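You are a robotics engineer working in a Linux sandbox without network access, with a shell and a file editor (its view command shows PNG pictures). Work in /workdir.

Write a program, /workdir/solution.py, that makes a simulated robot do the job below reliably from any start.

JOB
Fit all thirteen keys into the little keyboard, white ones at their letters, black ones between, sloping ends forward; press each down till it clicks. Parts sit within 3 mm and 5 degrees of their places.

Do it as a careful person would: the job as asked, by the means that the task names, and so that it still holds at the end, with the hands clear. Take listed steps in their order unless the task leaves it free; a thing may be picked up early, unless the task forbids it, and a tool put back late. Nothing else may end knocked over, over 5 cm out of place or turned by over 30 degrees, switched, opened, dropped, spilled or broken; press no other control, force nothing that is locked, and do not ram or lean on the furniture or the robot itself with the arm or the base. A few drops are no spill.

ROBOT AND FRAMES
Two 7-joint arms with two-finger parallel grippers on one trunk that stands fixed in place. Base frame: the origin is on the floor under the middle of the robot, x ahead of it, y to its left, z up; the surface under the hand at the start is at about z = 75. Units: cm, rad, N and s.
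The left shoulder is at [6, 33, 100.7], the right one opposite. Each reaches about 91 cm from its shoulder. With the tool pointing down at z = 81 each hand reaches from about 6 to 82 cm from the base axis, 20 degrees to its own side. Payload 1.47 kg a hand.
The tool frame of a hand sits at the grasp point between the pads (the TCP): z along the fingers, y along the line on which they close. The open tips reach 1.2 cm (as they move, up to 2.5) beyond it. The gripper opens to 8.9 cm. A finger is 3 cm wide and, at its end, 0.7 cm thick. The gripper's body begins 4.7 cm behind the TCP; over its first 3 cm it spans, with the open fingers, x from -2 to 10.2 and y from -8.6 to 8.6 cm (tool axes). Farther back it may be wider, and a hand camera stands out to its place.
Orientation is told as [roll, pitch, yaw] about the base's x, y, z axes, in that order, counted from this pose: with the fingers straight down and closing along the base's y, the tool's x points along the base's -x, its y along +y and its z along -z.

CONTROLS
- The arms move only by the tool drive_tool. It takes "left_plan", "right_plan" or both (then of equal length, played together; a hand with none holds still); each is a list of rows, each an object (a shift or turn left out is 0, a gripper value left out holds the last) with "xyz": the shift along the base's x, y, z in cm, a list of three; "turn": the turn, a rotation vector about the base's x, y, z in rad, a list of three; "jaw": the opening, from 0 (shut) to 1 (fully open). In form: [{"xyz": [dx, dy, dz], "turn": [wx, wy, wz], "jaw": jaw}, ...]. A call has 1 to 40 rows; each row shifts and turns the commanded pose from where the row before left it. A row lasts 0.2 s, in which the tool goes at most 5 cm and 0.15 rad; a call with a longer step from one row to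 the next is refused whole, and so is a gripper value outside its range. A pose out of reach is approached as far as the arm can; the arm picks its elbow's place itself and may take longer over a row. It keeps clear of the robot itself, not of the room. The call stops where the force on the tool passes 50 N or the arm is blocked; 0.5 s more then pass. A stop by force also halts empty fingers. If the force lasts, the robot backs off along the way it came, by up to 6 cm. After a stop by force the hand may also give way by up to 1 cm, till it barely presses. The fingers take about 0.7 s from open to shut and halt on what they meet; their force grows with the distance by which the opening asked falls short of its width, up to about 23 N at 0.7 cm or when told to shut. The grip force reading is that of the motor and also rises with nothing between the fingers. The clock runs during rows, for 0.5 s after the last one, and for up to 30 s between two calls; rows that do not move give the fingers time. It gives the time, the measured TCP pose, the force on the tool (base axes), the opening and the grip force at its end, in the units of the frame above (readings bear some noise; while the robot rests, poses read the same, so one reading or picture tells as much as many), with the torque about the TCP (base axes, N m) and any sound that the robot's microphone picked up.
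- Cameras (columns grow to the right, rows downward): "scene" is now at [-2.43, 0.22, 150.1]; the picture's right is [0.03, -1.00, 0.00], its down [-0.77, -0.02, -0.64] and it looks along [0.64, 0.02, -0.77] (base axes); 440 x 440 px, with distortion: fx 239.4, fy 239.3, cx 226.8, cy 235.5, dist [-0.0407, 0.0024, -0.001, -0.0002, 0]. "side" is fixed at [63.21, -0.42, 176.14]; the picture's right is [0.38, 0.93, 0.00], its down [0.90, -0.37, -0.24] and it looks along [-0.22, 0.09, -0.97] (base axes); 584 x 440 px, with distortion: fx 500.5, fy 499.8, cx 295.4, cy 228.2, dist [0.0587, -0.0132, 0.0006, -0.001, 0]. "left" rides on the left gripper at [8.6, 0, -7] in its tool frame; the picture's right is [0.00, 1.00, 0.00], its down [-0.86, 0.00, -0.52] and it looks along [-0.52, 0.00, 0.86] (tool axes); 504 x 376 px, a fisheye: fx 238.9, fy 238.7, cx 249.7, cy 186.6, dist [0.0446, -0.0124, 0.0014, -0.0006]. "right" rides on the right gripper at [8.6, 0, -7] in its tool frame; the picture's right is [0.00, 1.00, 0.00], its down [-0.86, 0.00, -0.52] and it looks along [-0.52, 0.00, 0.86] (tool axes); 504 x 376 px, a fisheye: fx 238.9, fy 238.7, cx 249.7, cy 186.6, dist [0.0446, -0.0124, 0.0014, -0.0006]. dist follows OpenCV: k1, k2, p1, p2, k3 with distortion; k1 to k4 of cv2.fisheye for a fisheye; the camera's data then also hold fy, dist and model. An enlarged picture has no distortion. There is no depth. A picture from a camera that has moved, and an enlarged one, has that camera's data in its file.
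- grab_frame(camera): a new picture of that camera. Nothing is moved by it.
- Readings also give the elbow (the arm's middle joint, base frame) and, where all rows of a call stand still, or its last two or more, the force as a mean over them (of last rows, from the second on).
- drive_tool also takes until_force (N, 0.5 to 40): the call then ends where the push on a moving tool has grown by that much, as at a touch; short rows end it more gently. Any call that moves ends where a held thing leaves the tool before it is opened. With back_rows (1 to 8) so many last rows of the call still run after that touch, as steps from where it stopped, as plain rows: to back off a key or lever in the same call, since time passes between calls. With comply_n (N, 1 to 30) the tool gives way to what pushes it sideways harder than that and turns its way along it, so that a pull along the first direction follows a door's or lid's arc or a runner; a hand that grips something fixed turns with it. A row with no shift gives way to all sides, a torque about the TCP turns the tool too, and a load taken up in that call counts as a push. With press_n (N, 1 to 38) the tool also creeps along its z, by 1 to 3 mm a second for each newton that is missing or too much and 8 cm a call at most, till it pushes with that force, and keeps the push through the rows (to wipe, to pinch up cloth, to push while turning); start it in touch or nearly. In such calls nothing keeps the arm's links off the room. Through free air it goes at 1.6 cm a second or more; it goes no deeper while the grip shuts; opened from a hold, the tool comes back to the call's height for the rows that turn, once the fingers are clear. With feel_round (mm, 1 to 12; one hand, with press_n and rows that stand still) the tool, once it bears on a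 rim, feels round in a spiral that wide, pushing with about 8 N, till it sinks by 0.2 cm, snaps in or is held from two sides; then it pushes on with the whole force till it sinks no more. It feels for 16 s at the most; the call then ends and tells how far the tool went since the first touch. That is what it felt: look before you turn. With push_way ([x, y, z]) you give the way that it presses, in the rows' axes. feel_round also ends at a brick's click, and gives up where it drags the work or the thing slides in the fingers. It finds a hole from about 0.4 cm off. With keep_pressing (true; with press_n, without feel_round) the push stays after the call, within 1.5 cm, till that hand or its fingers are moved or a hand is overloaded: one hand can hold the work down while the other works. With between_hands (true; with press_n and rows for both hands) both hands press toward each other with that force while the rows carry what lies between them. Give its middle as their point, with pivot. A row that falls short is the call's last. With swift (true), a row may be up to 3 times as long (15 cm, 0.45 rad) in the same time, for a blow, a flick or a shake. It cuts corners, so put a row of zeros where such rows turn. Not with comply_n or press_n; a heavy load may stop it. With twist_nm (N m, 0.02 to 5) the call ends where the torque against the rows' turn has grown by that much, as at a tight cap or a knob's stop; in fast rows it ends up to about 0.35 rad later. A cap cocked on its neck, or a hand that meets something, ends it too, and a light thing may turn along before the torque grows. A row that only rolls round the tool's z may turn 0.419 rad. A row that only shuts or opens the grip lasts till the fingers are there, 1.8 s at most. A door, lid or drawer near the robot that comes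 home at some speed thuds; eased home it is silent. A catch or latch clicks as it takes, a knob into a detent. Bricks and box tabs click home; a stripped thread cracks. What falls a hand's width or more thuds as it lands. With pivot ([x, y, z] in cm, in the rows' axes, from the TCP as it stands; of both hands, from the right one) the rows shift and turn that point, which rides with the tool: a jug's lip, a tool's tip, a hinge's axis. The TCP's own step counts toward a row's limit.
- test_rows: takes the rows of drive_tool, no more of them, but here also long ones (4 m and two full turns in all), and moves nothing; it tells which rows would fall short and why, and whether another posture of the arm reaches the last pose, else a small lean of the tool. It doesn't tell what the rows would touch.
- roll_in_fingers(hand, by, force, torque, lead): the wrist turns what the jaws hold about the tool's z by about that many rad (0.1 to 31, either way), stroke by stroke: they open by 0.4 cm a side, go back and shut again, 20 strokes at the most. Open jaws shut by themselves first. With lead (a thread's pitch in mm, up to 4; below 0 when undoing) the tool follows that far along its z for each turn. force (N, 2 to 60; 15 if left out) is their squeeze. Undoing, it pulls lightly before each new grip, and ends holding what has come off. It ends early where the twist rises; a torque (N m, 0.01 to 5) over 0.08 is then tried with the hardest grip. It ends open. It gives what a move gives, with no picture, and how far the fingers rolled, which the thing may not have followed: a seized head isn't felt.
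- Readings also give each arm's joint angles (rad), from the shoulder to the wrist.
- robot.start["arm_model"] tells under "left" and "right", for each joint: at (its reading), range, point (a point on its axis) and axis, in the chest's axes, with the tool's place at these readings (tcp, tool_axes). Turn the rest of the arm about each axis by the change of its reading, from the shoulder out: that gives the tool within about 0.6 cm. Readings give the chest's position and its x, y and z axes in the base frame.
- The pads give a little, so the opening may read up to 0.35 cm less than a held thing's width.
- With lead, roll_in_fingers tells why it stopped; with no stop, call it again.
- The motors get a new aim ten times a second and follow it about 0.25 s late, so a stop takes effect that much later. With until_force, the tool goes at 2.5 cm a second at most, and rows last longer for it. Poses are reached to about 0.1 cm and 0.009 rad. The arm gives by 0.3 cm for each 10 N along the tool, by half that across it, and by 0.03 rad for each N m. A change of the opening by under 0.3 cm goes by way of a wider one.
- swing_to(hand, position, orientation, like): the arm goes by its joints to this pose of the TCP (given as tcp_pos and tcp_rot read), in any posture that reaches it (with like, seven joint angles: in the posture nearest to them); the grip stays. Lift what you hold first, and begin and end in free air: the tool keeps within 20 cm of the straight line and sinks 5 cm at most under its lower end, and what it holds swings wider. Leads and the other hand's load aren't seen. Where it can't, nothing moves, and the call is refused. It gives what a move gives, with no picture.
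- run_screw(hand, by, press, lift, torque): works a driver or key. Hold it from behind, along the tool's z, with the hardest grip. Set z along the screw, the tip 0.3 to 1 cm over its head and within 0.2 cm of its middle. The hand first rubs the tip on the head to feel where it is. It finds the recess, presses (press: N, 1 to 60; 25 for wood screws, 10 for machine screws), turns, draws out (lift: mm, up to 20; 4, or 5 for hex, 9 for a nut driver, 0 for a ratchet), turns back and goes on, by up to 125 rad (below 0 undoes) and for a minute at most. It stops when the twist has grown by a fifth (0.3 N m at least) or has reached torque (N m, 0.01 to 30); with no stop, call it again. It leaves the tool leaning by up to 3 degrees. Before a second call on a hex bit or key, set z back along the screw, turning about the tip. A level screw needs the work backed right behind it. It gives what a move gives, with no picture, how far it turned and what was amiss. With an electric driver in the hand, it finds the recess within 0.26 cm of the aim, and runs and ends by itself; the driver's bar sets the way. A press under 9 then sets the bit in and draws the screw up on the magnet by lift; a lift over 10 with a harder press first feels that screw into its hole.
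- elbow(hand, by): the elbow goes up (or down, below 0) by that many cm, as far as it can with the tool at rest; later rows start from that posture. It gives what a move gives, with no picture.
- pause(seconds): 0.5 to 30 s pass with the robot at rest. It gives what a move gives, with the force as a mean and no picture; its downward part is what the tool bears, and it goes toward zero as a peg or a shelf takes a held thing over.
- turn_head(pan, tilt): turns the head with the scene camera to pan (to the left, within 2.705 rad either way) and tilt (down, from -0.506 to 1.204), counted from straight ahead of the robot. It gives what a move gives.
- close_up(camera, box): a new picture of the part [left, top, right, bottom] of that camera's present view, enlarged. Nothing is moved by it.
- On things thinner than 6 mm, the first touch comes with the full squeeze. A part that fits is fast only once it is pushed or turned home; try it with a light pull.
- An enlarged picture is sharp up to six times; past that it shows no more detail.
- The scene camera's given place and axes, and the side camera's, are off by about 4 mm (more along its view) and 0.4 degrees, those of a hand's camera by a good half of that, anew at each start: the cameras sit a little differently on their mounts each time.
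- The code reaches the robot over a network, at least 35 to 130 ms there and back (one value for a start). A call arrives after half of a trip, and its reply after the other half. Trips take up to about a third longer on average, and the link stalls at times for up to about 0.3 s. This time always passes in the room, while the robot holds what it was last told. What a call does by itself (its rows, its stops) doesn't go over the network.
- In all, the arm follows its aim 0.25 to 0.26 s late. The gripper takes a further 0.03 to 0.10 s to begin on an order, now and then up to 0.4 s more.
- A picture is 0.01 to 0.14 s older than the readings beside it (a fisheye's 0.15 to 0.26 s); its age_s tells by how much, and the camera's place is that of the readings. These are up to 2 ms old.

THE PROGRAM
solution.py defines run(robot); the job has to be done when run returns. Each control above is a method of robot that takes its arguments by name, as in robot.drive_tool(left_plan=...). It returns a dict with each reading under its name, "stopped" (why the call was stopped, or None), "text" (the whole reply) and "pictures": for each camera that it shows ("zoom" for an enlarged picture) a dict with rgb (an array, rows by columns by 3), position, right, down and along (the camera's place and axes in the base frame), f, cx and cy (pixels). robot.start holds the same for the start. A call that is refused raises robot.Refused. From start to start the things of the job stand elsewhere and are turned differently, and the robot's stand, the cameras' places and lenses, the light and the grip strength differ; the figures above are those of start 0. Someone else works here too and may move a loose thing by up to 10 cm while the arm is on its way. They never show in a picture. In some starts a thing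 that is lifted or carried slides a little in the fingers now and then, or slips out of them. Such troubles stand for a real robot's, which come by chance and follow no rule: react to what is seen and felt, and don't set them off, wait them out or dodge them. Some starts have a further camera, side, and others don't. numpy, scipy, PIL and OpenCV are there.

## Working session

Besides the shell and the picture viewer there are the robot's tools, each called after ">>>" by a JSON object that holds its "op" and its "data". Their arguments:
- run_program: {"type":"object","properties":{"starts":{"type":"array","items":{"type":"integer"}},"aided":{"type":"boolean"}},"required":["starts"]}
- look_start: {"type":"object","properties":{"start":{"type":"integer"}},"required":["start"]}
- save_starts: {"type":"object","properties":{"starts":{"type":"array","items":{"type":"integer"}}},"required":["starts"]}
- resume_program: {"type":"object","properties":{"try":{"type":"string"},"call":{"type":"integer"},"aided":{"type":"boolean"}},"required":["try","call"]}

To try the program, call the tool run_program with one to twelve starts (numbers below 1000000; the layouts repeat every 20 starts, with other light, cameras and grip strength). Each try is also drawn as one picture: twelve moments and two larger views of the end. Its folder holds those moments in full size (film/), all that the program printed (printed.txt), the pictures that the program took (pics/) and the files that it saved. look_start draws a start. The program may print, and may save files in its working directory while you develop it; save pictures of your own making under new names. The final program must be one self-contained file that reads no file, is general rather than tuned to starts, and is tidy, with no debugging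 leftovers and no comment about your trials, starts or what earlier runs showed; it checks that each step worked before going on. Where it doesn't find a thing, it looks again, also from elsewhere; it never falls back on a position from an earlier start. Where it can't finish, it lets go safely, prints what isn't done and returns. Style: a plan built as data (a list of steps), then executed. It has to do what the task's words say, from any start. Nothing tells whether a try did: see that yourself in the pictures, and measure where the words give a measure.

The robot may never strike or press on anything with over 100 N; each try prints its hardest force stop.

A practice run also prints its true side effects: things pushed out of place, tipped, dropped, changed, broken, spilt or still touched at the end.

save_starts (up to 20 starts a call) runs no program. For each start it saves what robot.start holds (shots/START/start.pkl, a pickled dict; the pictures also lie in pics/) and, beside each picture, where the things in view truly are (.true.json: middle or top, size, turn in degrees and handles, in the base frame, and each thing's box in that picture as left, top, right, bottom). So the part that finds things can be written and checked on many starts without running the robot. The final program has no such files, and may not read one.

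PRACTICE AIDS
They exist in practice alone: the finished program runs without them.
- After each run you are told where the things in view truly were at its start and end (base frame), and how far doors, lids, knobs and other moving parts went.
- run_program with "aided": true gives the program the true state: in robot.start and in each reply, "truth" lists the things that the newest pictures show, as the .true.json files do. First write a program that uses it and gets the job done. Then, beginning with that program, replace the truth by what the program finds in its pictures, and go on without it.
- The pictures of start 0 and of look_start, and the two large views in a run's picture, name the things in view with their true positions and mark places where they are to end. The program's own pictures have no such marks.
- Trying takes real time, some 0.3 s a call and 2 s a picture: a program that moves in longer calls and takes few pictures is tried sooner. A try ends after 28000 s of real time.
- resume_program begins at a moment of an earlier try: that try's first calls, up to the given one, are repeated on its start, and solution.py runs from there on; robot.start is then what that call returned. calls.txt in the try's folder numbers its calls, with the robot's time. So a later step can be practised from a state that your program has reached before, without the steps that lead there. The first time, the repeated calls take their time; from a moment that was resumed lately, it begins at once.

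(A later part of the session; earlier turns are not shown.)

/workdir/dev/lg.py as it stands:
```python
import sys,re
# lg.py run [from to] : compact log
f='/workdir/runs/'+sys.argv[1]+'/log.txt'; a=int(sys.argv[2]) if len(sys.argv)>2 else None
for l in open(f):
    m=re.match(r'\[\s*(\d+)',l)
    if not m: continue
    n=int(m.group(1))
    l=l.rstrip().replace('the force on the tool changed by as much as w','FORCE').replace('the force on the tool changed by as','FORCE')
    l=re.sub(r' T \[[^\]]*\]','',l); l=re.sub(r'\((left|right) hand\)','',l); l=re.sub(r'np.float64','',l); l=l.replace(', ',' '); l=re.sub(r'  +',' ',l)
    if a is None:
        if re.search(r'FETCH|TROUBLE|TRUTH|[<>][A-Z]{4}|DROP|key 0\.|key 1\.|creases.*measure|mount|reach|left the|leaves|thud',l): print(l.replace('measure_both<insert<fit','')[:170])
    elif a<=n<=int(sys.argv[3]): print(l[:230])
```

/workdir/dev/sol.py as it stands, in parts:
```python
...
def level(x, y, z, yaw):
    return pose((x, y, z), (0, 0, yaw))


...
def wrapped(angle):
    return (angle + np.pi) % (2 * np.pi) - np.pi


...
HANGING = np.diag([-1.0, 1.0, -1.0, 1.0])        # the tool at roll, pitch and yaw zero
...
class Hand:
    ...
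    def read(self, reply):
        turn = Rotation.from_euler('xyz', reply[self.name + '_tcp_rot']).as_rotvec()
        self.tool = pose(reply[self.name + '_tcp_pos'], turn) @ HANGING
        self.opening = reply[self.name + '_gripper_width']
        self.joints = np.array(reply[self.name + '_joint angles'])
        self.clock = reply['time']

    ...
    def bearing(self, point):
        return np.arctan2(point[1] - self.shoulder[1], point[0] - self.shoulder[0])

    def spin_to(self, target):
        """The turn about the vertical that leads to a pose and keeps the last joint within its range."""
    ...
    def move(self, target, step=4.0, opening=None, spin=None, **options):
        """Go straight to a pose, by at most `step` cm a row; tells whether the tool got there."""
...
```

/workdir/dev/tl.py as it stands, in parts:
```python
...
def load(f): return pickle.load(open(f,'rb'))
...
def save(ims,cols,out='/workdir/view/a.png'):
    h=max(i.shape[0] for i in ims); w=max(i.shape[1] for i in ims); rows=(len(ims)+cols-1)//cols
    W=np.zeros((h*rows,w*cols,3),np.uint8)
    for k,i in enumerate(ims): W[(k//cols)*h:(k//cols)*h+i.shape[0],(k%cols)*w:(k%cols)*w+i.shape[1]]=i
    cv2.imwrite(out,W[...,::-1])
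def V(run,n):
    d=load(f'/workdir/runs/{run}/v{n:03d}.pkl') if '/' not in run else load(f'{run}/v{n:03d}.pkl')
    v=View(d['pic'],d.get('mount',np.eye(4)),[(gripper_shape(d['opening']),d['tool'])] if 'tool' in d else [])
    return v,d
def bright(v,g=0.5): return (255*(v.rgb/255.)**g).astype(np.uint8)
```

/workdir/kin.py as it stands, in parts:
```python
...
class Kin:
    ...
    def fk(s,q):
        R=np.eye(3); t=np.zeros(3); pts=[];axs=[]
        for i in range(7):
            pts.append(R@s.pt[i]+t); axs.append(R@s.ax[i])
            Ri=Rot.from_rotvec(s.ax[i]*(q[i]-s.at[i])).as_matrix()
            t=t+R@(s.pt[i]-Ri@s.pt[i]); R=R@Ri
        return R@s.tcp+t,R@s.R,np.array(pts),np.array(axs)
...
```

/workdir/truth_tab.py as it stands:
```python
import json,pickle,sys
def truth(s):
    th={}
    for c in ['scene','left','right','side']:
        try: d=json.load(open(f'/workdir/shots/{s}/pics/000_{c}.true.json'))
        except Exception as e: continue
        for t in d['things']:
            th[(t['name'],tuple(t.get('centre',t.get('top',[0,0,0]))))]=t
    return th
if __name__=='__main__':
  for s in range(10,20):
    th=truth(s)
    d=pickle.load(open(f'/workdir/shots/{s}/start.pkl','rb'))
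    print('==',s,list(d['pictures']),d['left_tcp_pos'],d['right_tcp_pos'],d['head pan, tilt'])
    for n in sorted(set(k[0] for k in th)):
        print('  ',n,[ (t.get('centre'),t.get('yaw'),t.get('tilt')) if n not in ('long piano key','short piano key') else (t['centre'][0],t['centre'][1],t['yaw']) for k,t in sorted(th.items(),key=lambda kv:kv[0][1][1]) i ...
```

```bash
cd /workdir/dev; python3 lg.py 013_start87 106 150 | grep -E "shove|SHOVE" | cut -c1-200; grep -n "50 N\|passes\|passed" ../runs/013_start87/log.txt | cut -c1-330 | head -3; echo; python3 lg.py 013_start88 470 530 | grep -E "shove|SHOVE" | cut -c1-190 | head -14; echo; python3 lg.py 013_start84 366 372 | cut -c1-230; echo; python3 lg.py 013_start82 364 370 | cut -c1-230
```

```text
[108 186.0] >SHOVE [ 45.74 16.15 -143.61] 1.9
[109 190.2] l move<travel<shove 15 [55.14 17.42 84.85] [0.003 -0.002 1.707] F [-0.3 0.7 -0.5] w 0.01 q [ 0.9 0.4 -0.7 -1.3]
[110 193.8] l move<feel_to<shove 15 [55.1 17.46 79.49] [0.003 -0.002 1.707] F [-0.7 0.7 -0.1] w 0.01 q [ 0.9 0.5 -0.6 -1.4]
[111 196.8] l move<feel_to<shove 19 [51.29 16.9 79.56] [0.003 -0.002 1.707] F [-0.8 0.0 -0.6] w 0.01 q [ 1. 0.4 -0.6 -1.4] stopped in row 12 : FORCEas asked; the
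[112 197.9] l move<feel_to<shove 9 [50.98 16.82 79.58] [0.007 -0.002 1.705] F [-0.9 -0.3 1.6] w 0.01 q [ 1. 0.4 -0.6 -1.3] stopped in row 3 : FORCEas asked; the c
[113 198.9] l move<shove<fetch 2 [51.5 16.96 79.54] [0.005 -0.002 1.707] F [-0.9 1.3 3.7] w 0.01 q [ 1. 0.4 -0.6 -1.4]
[113 198.9] <SHOVE True
[145 243.6] >SHOVE [ 45.71 16.1 -143.61] 1.9
[146 247.8] l move<travel<shove 15 [54.96 17.43 85.04] [0.0 -0.002 1.707] F [-0.1 0.5 -0.2] w 0.01 q [ 2.6 -0.4 -2.2 -0.8]
[147 251.3] l move<feel_to<shove 15 [54.96 17.38 79.4] [0.0 -0.002 1.707] F [-0.1 -0.2 -0.8] w 0.01 q [ 2.7 -0.6 -2.3 -0.7]
[148 253.7] l move<feel_to<shove 19 [52.4 17.04 79.49] [0.002 -0.002 1.707] F [-0.3 -0.2 -0.3] w 0.01 q [ 2.7 -0.5 -2.3 -0.7] stopped in row 9 : FORCEas asked; the c
[149 254.7] l move<feel_to<shove 12 [52.25 17.02 79.48] [0.0 -0.002 1.707] F [-0.9 0.4 0.8] w 0.01 q [ 2.6 -0.5 -2.3 -0.7] stopped in row 3 : FORCEas asked; the c
[150 255.7] l move<shove<fetch 2 [52.74 17.09 79.46] [0.0 -0.002 1.707] F [0.1 0.2 -0.4] w 0.01 q [ 2.7 -0.5 -2.3 -0.7]
[150 255.7] <SHOVE True
410:[258 420.1]   l move<shove<fetch 2 [52.53, 17.03, 79.49] [0.002, 0.0, 1.707] F [-0.7, 0.1, 0.5] T [-0.04, 0.02, 0.0] w 0.01 q [ 2.7 -0.5 -2.3 -0.7] stops so far: 1, the hardest at 50 N stopped in row 2 (left hand): the force on the tool passed its limit at 50 N (the readings
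412:[259 422.0]   l move<rise<park 7 [52.52, 17.0, 84.8] [0.0, 0.0, 1.707] F [-0.6, -0.3, -0.7] T [0.02, 0.01, -0.02] w 0.01 q [ 2.5 -0.4 -2.2 -0.8] stops so far: 1, the hardest at 50 N
413:[260 424.8]   l move<park<travel 11 [32.89, 45.03, 97.75] [0.002, -0.004, 1.021] F [0.2, -1.5, -0.2] T [0.01, 0.03, 0.02] w 0.01 q [ 2.3  0.7 -2.8 -2.8] stops so far: 1, the hardest at 50 N

[480 837.1] >SHOVE [ 55.29 -9.23 -163.08] 2.9
[481 841.1] r move<travel<shove 15 [48.39 -9.85 86.0] [-0.005 0.002 -1.632] F [0.7 -0.1 0.6] w 0.0 q [ 1.4 0.3 -0.9 -1.3]
[482 844.7] r move<feel_to<shove 15 [48.43 -9.87 80.51] [0.002 0.0 -1.632] F [0.0 -0.2 0.1] w 0.0 q [ 1.3 0.4 -0.8 -1.4]
[483 846.8] r move<feel_to<shove 19 [50.55 -9.9 80.58] [0.002 0.0 -1.632] F [-0.1 0.7 0.0] w 0.0 q [ 1.3 0.5 -0.8 -1.4] stopped in row 7 : FORCEas asked; the
[484 848.0] r move<feel_to<shove 13 [50.9 -9.99 80.46] [0.004 0.0 -1.632] F [-0.3 0.5 0.4] w 0.0 q [ 1.2 0.5 -0.8 -1.4] stopped in row 3 : FORCEas asked; the
[485 848.9] r move<shove<fetch 2 [50.35 -9.99 80.46] [0.002 0.0 -1.632] F [0.5 -0.4 0.5] w 0.0 q [ 1.3 0.5 -0.8 -1.4]
[485 848.9] <SHOVE True
[510 869.0] >SHOVE [ 56.24 -9.22 -163.08] 2.9
[511 873.0] r move<travel<shove 15 [49.39 -9.86 86.09] [0.002 0.002 -1.63] F [0.4 0.2 0.4] w 0.0 q [ 1.4 0.3 -0.9 -1.3]
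[512 876.6] r move<feel_to<shove 15 [49.4 -9.81 80.43] [0.002 0.002 -1.63] F [-0.2 0.3 -0.2] w 0.0 q [ 1.3 0.5 -0.8 -1.4]
[513 878.5] r move<feel_to<shove 15 [51.1 -9.92 80.4] [0.002 0.002 -1.63] F [-0.4 0.1 -0.4] w 0.0 q [ 1.2 0.5 -0.8 -1.4] stopped in row 6 : FORCEas asked; the
[514 879.8] r move<feel_to<shove 10 [51.8 -9.92 80.52] [0.002 0.002 -1.63] F [-0.7 -1.0 0.0] w 0.0 q [ 1.2 0.5 -0.8 -1.4] stopped in row 4 : FORCEas asked; the
[515 880.8] r move<shove<fetch 2 [51.28 -9.96 80.48] [0.002 0.002 -1.63] F [-0.2 -0.5 -0.6] w 0.0 q [ 1.2 0.5 -0.8 -1.4]
[515 880.8] <SHOVE True

[366 666.0] r move<press<fit_next 16 [53.73 1.7 82.15] [-0.007 0.002 -0.002] F [-0.6 0.1 0.6] w 0.03 q [-2. -0.7 2.5 -2.8] heard: snap stopped in row 10 : FORCEas asked; the
[366 666.0] STEP fit_next
[366 666.0] FETCH G
[367 667.2] r move<rise<travel 3 [53.71 1.78 84.85] [-0.003 -0.002 -0.002] F [-0.2 0.2 -0.6] w 0.03 q [-2. -0.6 2.5 -2.8]
[368 669.8] r move<travel<inspect 12 [50.37 -33.41 84.55] [-0.021 -0.005 -0.061] F [0.5 -0.2 1.1] w 3.43 q [-3.1 -0.1 3.1 -3.1] right hand out of reach approached as far as the arm can: row 9 (row 9: joint 1 3 7 at
[369 671.6] r move<unwind<travel 6 [50.4 -33.22 93.76] [-0.021 -0.007 -0.061] F [-0.2 0.1 -0.2] w 3.43 q [-2.7 0.1 2.8 -3. ]
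[370 674.0] r move<unwind<travel 9 [53.01 -33.41 93.71] [-0.006 0.005 -0.812] F [-0.3 -0.3 0.5] w 3.43 q [-2.7 -0. 2.6 -2.4]
[371 677.4] r travel<inspect<fetch 0 [52.97 -33.43 93.67] [-0.002 -0.002 -0.81] F [0.1 -0.2 -0.3] w 3.43 q [-3.1 -0. 3.1 -2.3]
[372 679.2] r move<travel<inspect 9 [50.47 -38.09 86.16] [-0.009 -0.002 -0.197] F [0.3 -0.7 -0.4] w 3.43 q [-3. -0.1 2.9 -3.1] right hand out of reach approached as far as the arm can: row 6 (row 6: joint 1 7 at its
[372 679.2] TROUBLE the hand did not get to its place

[364 584.5] l set_fingers<let_go<turn_over 2 [47.42 15.39 86.94] [0.783 0.002 -3.138] F [0.6 -0.5 0.3] w 4.52 q [-0.1 0.1 0.2 -0.7]
[365 587.1] l move<turn_over<fetch 10 [47.52 24.08 95.37] [0.783 0.003 -3.138] F [0.4 0.0 0.8] w 4.52 q [-0.2 -0.1 0.1 -0.6]
[366 592.5] l move<park<turn_over 24 [32.97 45.06 97.87] [0.001 -0.004 1.019] F [-0.1 0.6 -0.5] w 4.52 q [-0.2 -0.6 -0.2 -2.4]
[367 593.8] r move<unwind<travel 3 [53.32 12.22 93.53] [-0.787 0.0 -3.138] F [-0.5 -0.6 0.4] w 1.23 q [ 2.9 -0.7 -2.1 0.3]
[368 597.1] r move<unwind<travel 14 [40.01 -0.48 93.39] [0.0 -0.002 -2.484] F [-0.4 -0.4 1.2] w 1.23 q [ 2.6 -0.1 -1.8 0.2]
[368 597.1] TROUBLE it found no way there; nothing moved
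[369 598.8] TRUTH [('short' [-4.5 1.1 15.3] -52.0 1)]
[370 601.2] r move<travel<set_down 8 [40.18 9.57 85.48] [0.002 0.003 3.14] F [-1.2 0.5 0.4] w 1.23 q [ 3.1 -0.8 -1.9 1.4]
```

```bash
cd /workdir/dev; python3 lg.py 013_start87 826 830 | cut -c1-200; python3 - <<'E'
from tl import *
import re
L=open('/workdir/runs/013_start87/log.txt').read()
n=int(re.findall(r'\[83\d [\d. ]+\]\s+pic (\d+)',L)[0])
v,d=V('013_start87',n); a=bright(v,.6)
v,d=V('012_start61',101); b=cv2.resize(bright(v,.45)[350:504,60:260],None,fx=3.2,fy=3.2,interpolation=cv2.INTER_CUBIC)
n=int(re.findall(r'\[10\d [\d. ]+\]\s+pic (\d+)',L)[-1]); c=bright(V('013_start87',n)[0],.6)
save([a,b,c],3)
E
```

```text
[826 1433.8] r move<press<fit_next 16 [50.84 3.5 83.26] [0.002 -0.001 -0.009] F [-0.7 -0.7 -0.6] w 0.0 q [ 3. -0.9 -2. -1.9] heard: snap stops so far: 1 the hardest at 50 N stopped in row 11 : FORCEas
[826 1433.8] STEP fit_next
[826 1433.8] FETCH D#
[827 1435.0] r move<rise<park 3 [50.87 3.43 84.83] [0.004 -0.003 -0.009] F [0.6 -0.3 0.1] w 0.0 q [ 3. -0.8 -2. -2. ] stops so far: 1 the hardest at 50 N
[828 1438.6] r move<park<travel 15 [33.07 -44.92 97.75] [-0.002 0.007 -1.024] F [-0.6 -0.5 0.6] w 0.0 q [ 0.8 -1.1 -0.9 -1.8] stops so far: 1 the hardest at 50 N
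[829 1444.2] l move<travel<inspect 25 [60.2 22.1 84.31] [-0.003 0.003 -2.191] F [0.3 0.3 -0.1] w 3.42 q [ 0.6 0.5 -0.5 1. ] stops so far: 1 the hardest at 50 N
[830 1444.2] pic 368 [188 77 312 278] look<inspect<fetch
[830 1444.2] ident inspect<fe [ 60.02 22.13 252.33] [] []
[830 1444.2] TROUBLE the key is not where it was
```

View /workdir/view/a.png

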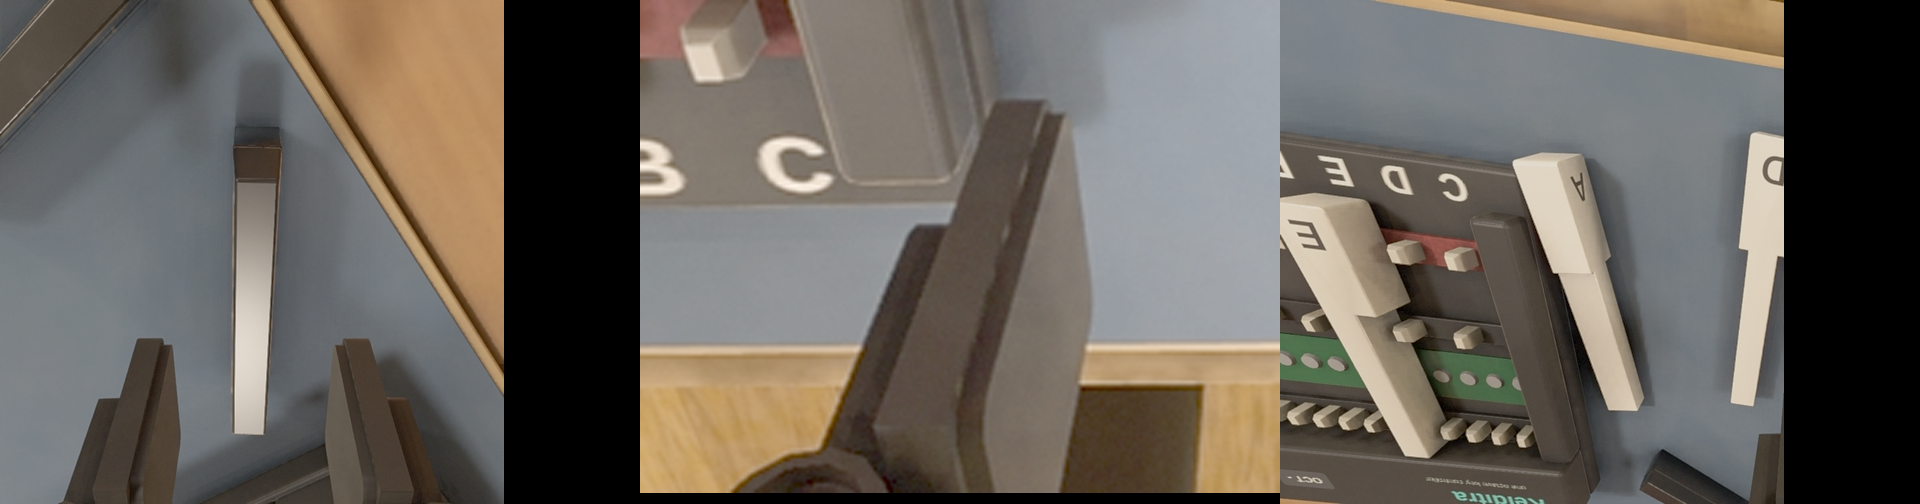

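```bash
cd /workdir/runs; for r in 00[78]* 01*; do [ -f $r/log.txt ] && grep -B1 -E "^\[[^]]*\] +[lr] [a-z_<]+ 0 \[" $r/log.txt | grep -E "^\[" | sed -E 's/F \[.*q \[/q [/; s/move<unwind<travel//; s/stops so.*//' | awk -v r=$r '{printf "%s ", (NR%2? r" "$0 : "-> "substr($0,index($0,"q ["))); if(NR%2==0) print ""}' | sed -E 's/\[ *[0-9]+ +[0-9.]+\]//; s/ +/ /g' | cut -c1-150; done | awk 'NR%3==0' | head -40; sed -n 255,260p 013_start87/calls.txt | cut -c1-400; grep -n "swing_to" 013_start84/calls.txt | cut -c1-300 | head -3
```

```text
011_start60 l 7 [45.98, 8.4, 93.53] [0.002, 0.002, -0.004] q [ 2.3 -0.4 -1.6 -2.2] -> q [ 0.6 0. -0. -2.6] 
012_start62 r 7 [50.8, -46.79, 93.48] [-0.002, 0.007, -0.417] q [ 2.5 -0. -2.8 -3. ] -> q [ 2.8 -0. -3.1 -3. ] 
012_start64 r 6 [52.89, -28.24, 93.52] [-0.005, 0.002, -0.009] q [-2.9 -0. 3. -3. ] -> q [-3. -0. 3.1 -3. ] 
012_start64 r 3 [52.82, -28.93, 93.52] [-0.002, 0.007, -0.021] q [-2.9 -0. 3. -3. ] -> q [-3. -0. 3.1 -3. ] 
012_start65 r 2 [52.89, -29.43, 93.58] [0.005, 0.0, -0.014] q [-2.9 -0. 2.9 -3.1] -> q [-3. -0. 3.1 -3.1] 
012_start71 l 8 [39.17, -0.47, 93.36] [0.002, -0.002, -3.14] q [ 2.6 -1.2 -1.3 1.6] -> q [0.2 0. 0.6 0.8] 
012_start76 r 3 [52.67, -26.96, 93.55] [0.0, 0.002, 0.012] q [ 2.9 -0. -2.8 -3. ] -> q [ 0.2 0. -0. -3. ] 
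013_start82 r 6 [35.4, 3.57, 93.54] [0.002, 0.0, 2.864] q [ 2.6 -0.7 -1.5 1.7] -> q [0.9 0. 0. 1.2] 
013_start84 r 8 [52.08, -41.93, 93.69] [-0.002, 0.002, -2.471] q [-0.6 0. 0.4 -0.9] -> q [-0.6 0. 0.4 -0.9] 
013_start87 r 7 [46.86, -9.91, 93.5] [-0.004, 0.0, -0.286] q [ 2.3 -0.6 -1.5 -1.9] -> q [ 0.6 0. -0. -2.3] 
013_start91 r 7 [45.94, -8.16, 93.72] [0.003, -0.002, -0.302] q [ 2.5 -1.4 -1.2 -1.5] -> q [ 0.5 0. 0. -2.3] 
255 412.2 s drive_tool
256 415.8 s drive_tool
257 418.1 s drive_tool
258 419.1 s drive_tool
259 420.1 s drive_tool
260 422.0 s drive_tool
376:376 677.4 s swing_to
382:382 687.5 s swing_to
607:607 1009.3 s swing_to
```

```bash
cd /workdir/dev; python3 lg.py 013_start87 254 259 | cut -c1-260; cat ../kin.py | head -40; python3 - <<'E'
import pickle
s=pickle.load(open('/workdir/shots/0/start.pkl','rb'))
import numpy as np
m=s['arm_model']['right']
for k,v in m.items(): print(k,str(v)[:900])
E
```

```text
[254 412.2] l move<travel<shove 15 [54.95 17.49 84.76] [0.001 0.0 1.709] F [0.5 0.2 -0.5] w 0.01 q [ 2.7 -0.4 -2.3 -0.8]
[255 415.8] l move<feel_to<shove 15 [54.88 17.4 79.37] [0.001 0.0 1.709] F [0.3 0.6 -1.2] w 0.01 q [ 2.7 -0.6 -2.3 -0.7]
[256 418.1] l move<feel_to<shove 19 [52.37 16.99 79.47] [0.002 0.0 1.707] F [-0.7 0.7 2.2] w 0.01 q [ 2.7 -0.5 -2.3 -0.7] stopped in row 9 : FORCEas asked; the c
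[257 419.1] l move<feel_to<shove 12 [52.33 17.04 79.47] [0.0 0.0 1.709] F [-0.6 0.7 2.5] w 0.01 q [ 2.7 -0.5 -2.3 -0.7] stopped in row 2 : FORCEas asked; the c
[258 420.1] l move<shove<fetch 2 [52.53 17.03 79.49] [0.002 0.0 1.707] F [-0.7 0.1 0.5] w 0.01 q [ 2.7 -0.5 -2.3 -0.7] stops so far: 1 the hardest at 50 N stopped in row 2 : the force on the tool passed its limit at 50 N (the read
[258 420.1] <SHOVE True
[259 422.0] l move<rise<park 7 [52.52 17.0 84.8] [0.0 0.0 1.707] F [-0.6 -0.3 -0.7] w 0.01 q [ 2.5 -0.4 -2.2 -0.8] stops so far: 1 the hardest at 50 N
import numpy as np, pickle
from scipy.spatial.transform import Rotation as Rot
R0=np.diag([-1.,1.,-1.])
def rpy(r,p,y): return Rot.from_euler('xyz',[r,p,y]).as_matrix()@R0
class Kin:
    def __init__(s,start,h):
        m=start['arm_model'][h]
        s.at=np.array(m['at']); s.rng=np.array(m['range']); s.pt=np.array(m['point'])+start['chest position']; s.ax=np.array(m['axis']); s.ax/=np.linalg.norm(s.ax,axis=1)[:,None]
        s.tcp=np.array(m['tcp'])+start['chest position']; s.R=np.array(m['tool_axes']).T
    def fk(s,q):
        R=np.eye(3); t=np.zeros(3); pts=[];axs=[]
        for i in range(7):
            pts.append(R@s.pt[i]+t); axs.append(R@s.ax[i])
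            Ri=Rot.from_rotvec(s.ax[i]*(q[i]-s.at[i])).as_matrix()
            t=t+R@(s.pt[i]-Ri@s.pt[i]); R=R@Ri
        return R@s.tcp+t,R@s.R,np.array(pts),np.array(axs)
if __name__=='__main__':
    st=pickle.load(open('shots/0/start.pkl','rb'))
    k=Kin(st,'right')
    np.set_printoptions(precision=3,suppress=True)
    for n in ['kb_top','kb_front','kb_side','bk_side','wk_top','bk_top']:
        pic,r=pickle.load(open(f'runs/003_start0/{n}.pkl','rb'))
        p,R,pts,axs=k.fk(r['right_joint angles'])
        Rt=rpy(*r['right_tcp_rot'])
        print(n,p-r['right_tcp_pos'],Rot.from_matrix(R@Rt.T).as_rotvec(),pts[3]-r['right_elbow'], Rt.T@(pic['position']-r['right_tcp_pos']), Rt.T@pic['along'],Rt.T@pic['right'])
    for h in ['left','right']:
        k=Kin(st,h)
        p,R,pts,axs=k.fk(np.zeros(7)); print(p,R,pts,axs,sep='\n')
    for s in range(6):
        st=pickle.load(open(f'shots/{s}/start.pkl','rb'))
        for h in ['left','right']:
            pic=st['pictures'][h]; Rt=rpy(*st[h+'_tcp_rot'])
            print(s,h,Rt.T@(pic['position']-st[h+'_tcp_pos']), Rt.T@pic['along'],Rt.T@pic['right'],pic['f'],pic['fy'],pic['cx'],pic['cy'],pic['dist'])
at [1.45473, -0.2974, -0.88034, 2.04884, -0.23702, 1.29311, -2.47854]
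range [[-3.05433, 3.05433], [-2.02458, 2.05949], [-3.05433, 3.05433], [-0.05236, 3.15905], [-3.05433, 3.05433], [-1.65806, 3.10669], [-3.05433, 3.05433]]
point [[6.0, -33.0, 0.0], [6.0, -33.0, 0.0], [5.01, -41.53, 28.01], [9.4, -38.82, 28.99], [38.11, -18.72, 26.85], [38.11, -18.72, 26.85], [44.1, -14.04, 17.15]]
axis [[0.0, 0.0, 1.0], [-0.9933, 0.1157, 0.0], [-0.0339, -0.291, 0.9561], [-0.5473, 0.8059, 0.2259], [0.7581, 0.5917, -0.2741], [-0.6153, 0.7883, 0.0001], [-0.0001, 0.0001, -1.0]]
slides [False, False, False, False, False, False, False]
tcp [44.1, -14.04, 2.17]
tool_axes [[-1.0, 0.0003, 0.0001], [0.0003, 1.0, 0.0001], [-0.0001, 0.0001, -1.0]]
```

```bash
cd /workdir; python3 - <<'E'
import pickle,numpy as np
from kin import *
from scipy.optimize import least_squares
k=Kin(pickle.load(open('shots/0/start.pkl','rb')),'right')
for r in (36,40,47,54,58):
    def f(x):
        p,R,_,_=k.fk([0,x[0],0,x[1],0,x[2],-2.0]); return [p[0]-6-r,p[2]-93.5,R[0,2]*30]
    print(r,least_squares(f,[0,2,1.1]).x.round(2))
E
cd dev; cat > x3.py <<'E'

def run(robot):
    hands = {n: Hand(robot, n) for n in ('left', 'right')}
    LIKE = {40: (-0.22, 2.2, 1.05), 47: (0, 2.0, 1.1), 54: (0.22, 1.75, 1.15)}
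    def swing(h, r, b, tw, q1, q3, flip=1):
        q2, q4, q6 = LIKE[r]
        p = [*(h.shoulder[:2] + r * np.array([np.cos(b), np.sin(b)])), 93.5]
        try:
            rep = robot.swing_to(hand=h.name, position=[float(v) for v in p], orientation=[0, 0, float(wrapped(b + h.side * tw))], like=[float(q1), q2 * flip, float(q3), q4, 0, q6, tw - 2.9])
            h.read(rep); h.aim = h.tool
            return str(np.round(h.joints[[0, 1, 2, 6]], 1))
        except robot.Refused as e: return 'REF'
    for name in hands:
        h = hands[name]; o = hands['left' if name == 'right' else 'right']
        t = level(33, 45 * o.side, 98, o.bearing([33, 45 * o.side]) + 0.6 * o.side) @ HANGING; o.move(t, 4.8, spin=o.spin_to(t))
        for inward, tw, w in ((0.0, 0.8, -1), (-0.3, 0.8, 1), (0.1, 0.8, -1), (0.8, 3.0, 1), (0.5, 1.5, -1)):
            b = -h.side * inward; out = []
            for r in (47, 54, 40):
                t = level(*(h.shoulder[:2] + 47 * np.array([np.cos(b), np.sin(b)])), 93.5, b + h.side * tw) @ HANGING; h.move(t, 4.8, spin=h.spin_to(t))
                q1 = np.clip(inward + 2.9 * w, -2.95, 2.95)
                a = swing(h, 47, b, tw, q1, inward - q1)
                out.append(f'{r}: {a}>{swing(h, r, b, tw, inward, 0)}')
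            print(name[0], inward, tw, *out)
E
cat sol.py x3.py > ../solution.py
```

```text
36 [-0.33  2.47  1.  ]
40 [-0.19  2.34  0.99]
47 [0.04 2.1  1.01]
54 [0.26 1.81 1.07]
58 [0.4  1.61 1.13]
```

```bash
cd /workdir/dev; ls; wc -l p*.py; cat x3.py; cat build.sh mk.sh
```

```text
M0.npy
build.sh
crisp.py
devhook.py
ds.py
ds2.py
e1.py
e2.py
e3.py
e4.py
e5.py
e6.py
ed.py
ev.py
explore5.py
fix1.py
fix2.py
ident.pkl
index.pkl
lg.py
mk.sh
p1_model.py
p2_view.py
p3_spot.py
p4_hand.py
p5_job.py
p5_old.txt
p5_v2.txt
scr1.py
scr2.py
sol.py
sol_old.py
t10.py
t11.py
t12.py
t13.py
t14.py
t15.py
t16.py
t17.py
t18.py
t19.py
t2.py
t20.py
t21.py
t22.py
t23.pkl
t23.py
t24.py
t25.py
t3.py
t4.py
t5.py
t6.py
t7.py
t8.py
t9.py
t_kb.py
tl.py
tr.py
vb.py
x1.py
x2.py
x3.py
  265 p1_model.py
  238 p2_view.py
  157 p3_spot.py
  178 p4_hand.py
  665 p5_job.py
 1503 total

def run(robot):
    hands = {n: Hand(robot, n) for n in ('left', 'right')}
    LIKE = {40: (-0.22, 2.2, 1.05), 47: (0, 2.0, 1.1), 54: (0.22, 1.75, 1.15)}
    def swing(h, r, b, tw, q1, q3, flip=1):
        q2, q4, q6 = LIKE[r]
        p = [*(h.shoulder[:2] + r * np.array([np.cos(b), np.sin(b)])), 93.5]
        try:
            rep = robot.swing_to(hand=h.name, position=[float(v) for v in p], orientation=[0, 0, float(wrapped(b + h.side * tw))], like=[float(q1), q2 * flip, float(q3), q4, 0, q6, tw - 2.9])
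            h.read(rep); h.aim = h.tool
            return str(np.round(h.joints[[0, 1, 2, 6]], 1))
        except robot.Refused as e: return 'REF'
    for name in hands:
        h = hands[name]; o = hands['left' if name == 'right' else 'right']
        t = level(33, 45 * o.side, 98, o.bearing([33, 45 * o.side]) + 0.6 * o.side) @ HANGING; o.move(t, 4.8, spin=o.spin_to(t))
        for inward, tw, w in ((0.0, 0.8, -1), (-0.3, 0.8, 1), (0.1, 0.8, -1), (0.8, 3.0, 1), (0.5, 1.5, -1)):
            b = -h.side * inward; out = []
            for r in (47, 54, 40):
                t = level(*(h.shoulder[:2] + 47 * np.array([np.cos(b), np.sin(b)])), 93.5, b + h.side * tw) @ HANGING; h.move(t, 4.8, spin=h.spin_to(t))
                q1 = np.clip(inward + 2.9 * w, -2.95, 2.95)
                a = swing(h, 47, b, tw, q1, inward - q1)
                out.append(f'{r}: {a}>{swing(h, r, b, tw, inward, 0)}')
            print(name[0], inward, tw, *out)
#!/bin/bash
cd /workdir/dev && cat p[0-9]_*.py > sol.py
#!/bin/bash
cd /workdir/dev && ./build.sh && python3 -c "import sol" && cat sol.py devhook.py > ../solution.py && echo built $(wc -l < sol.py)
```

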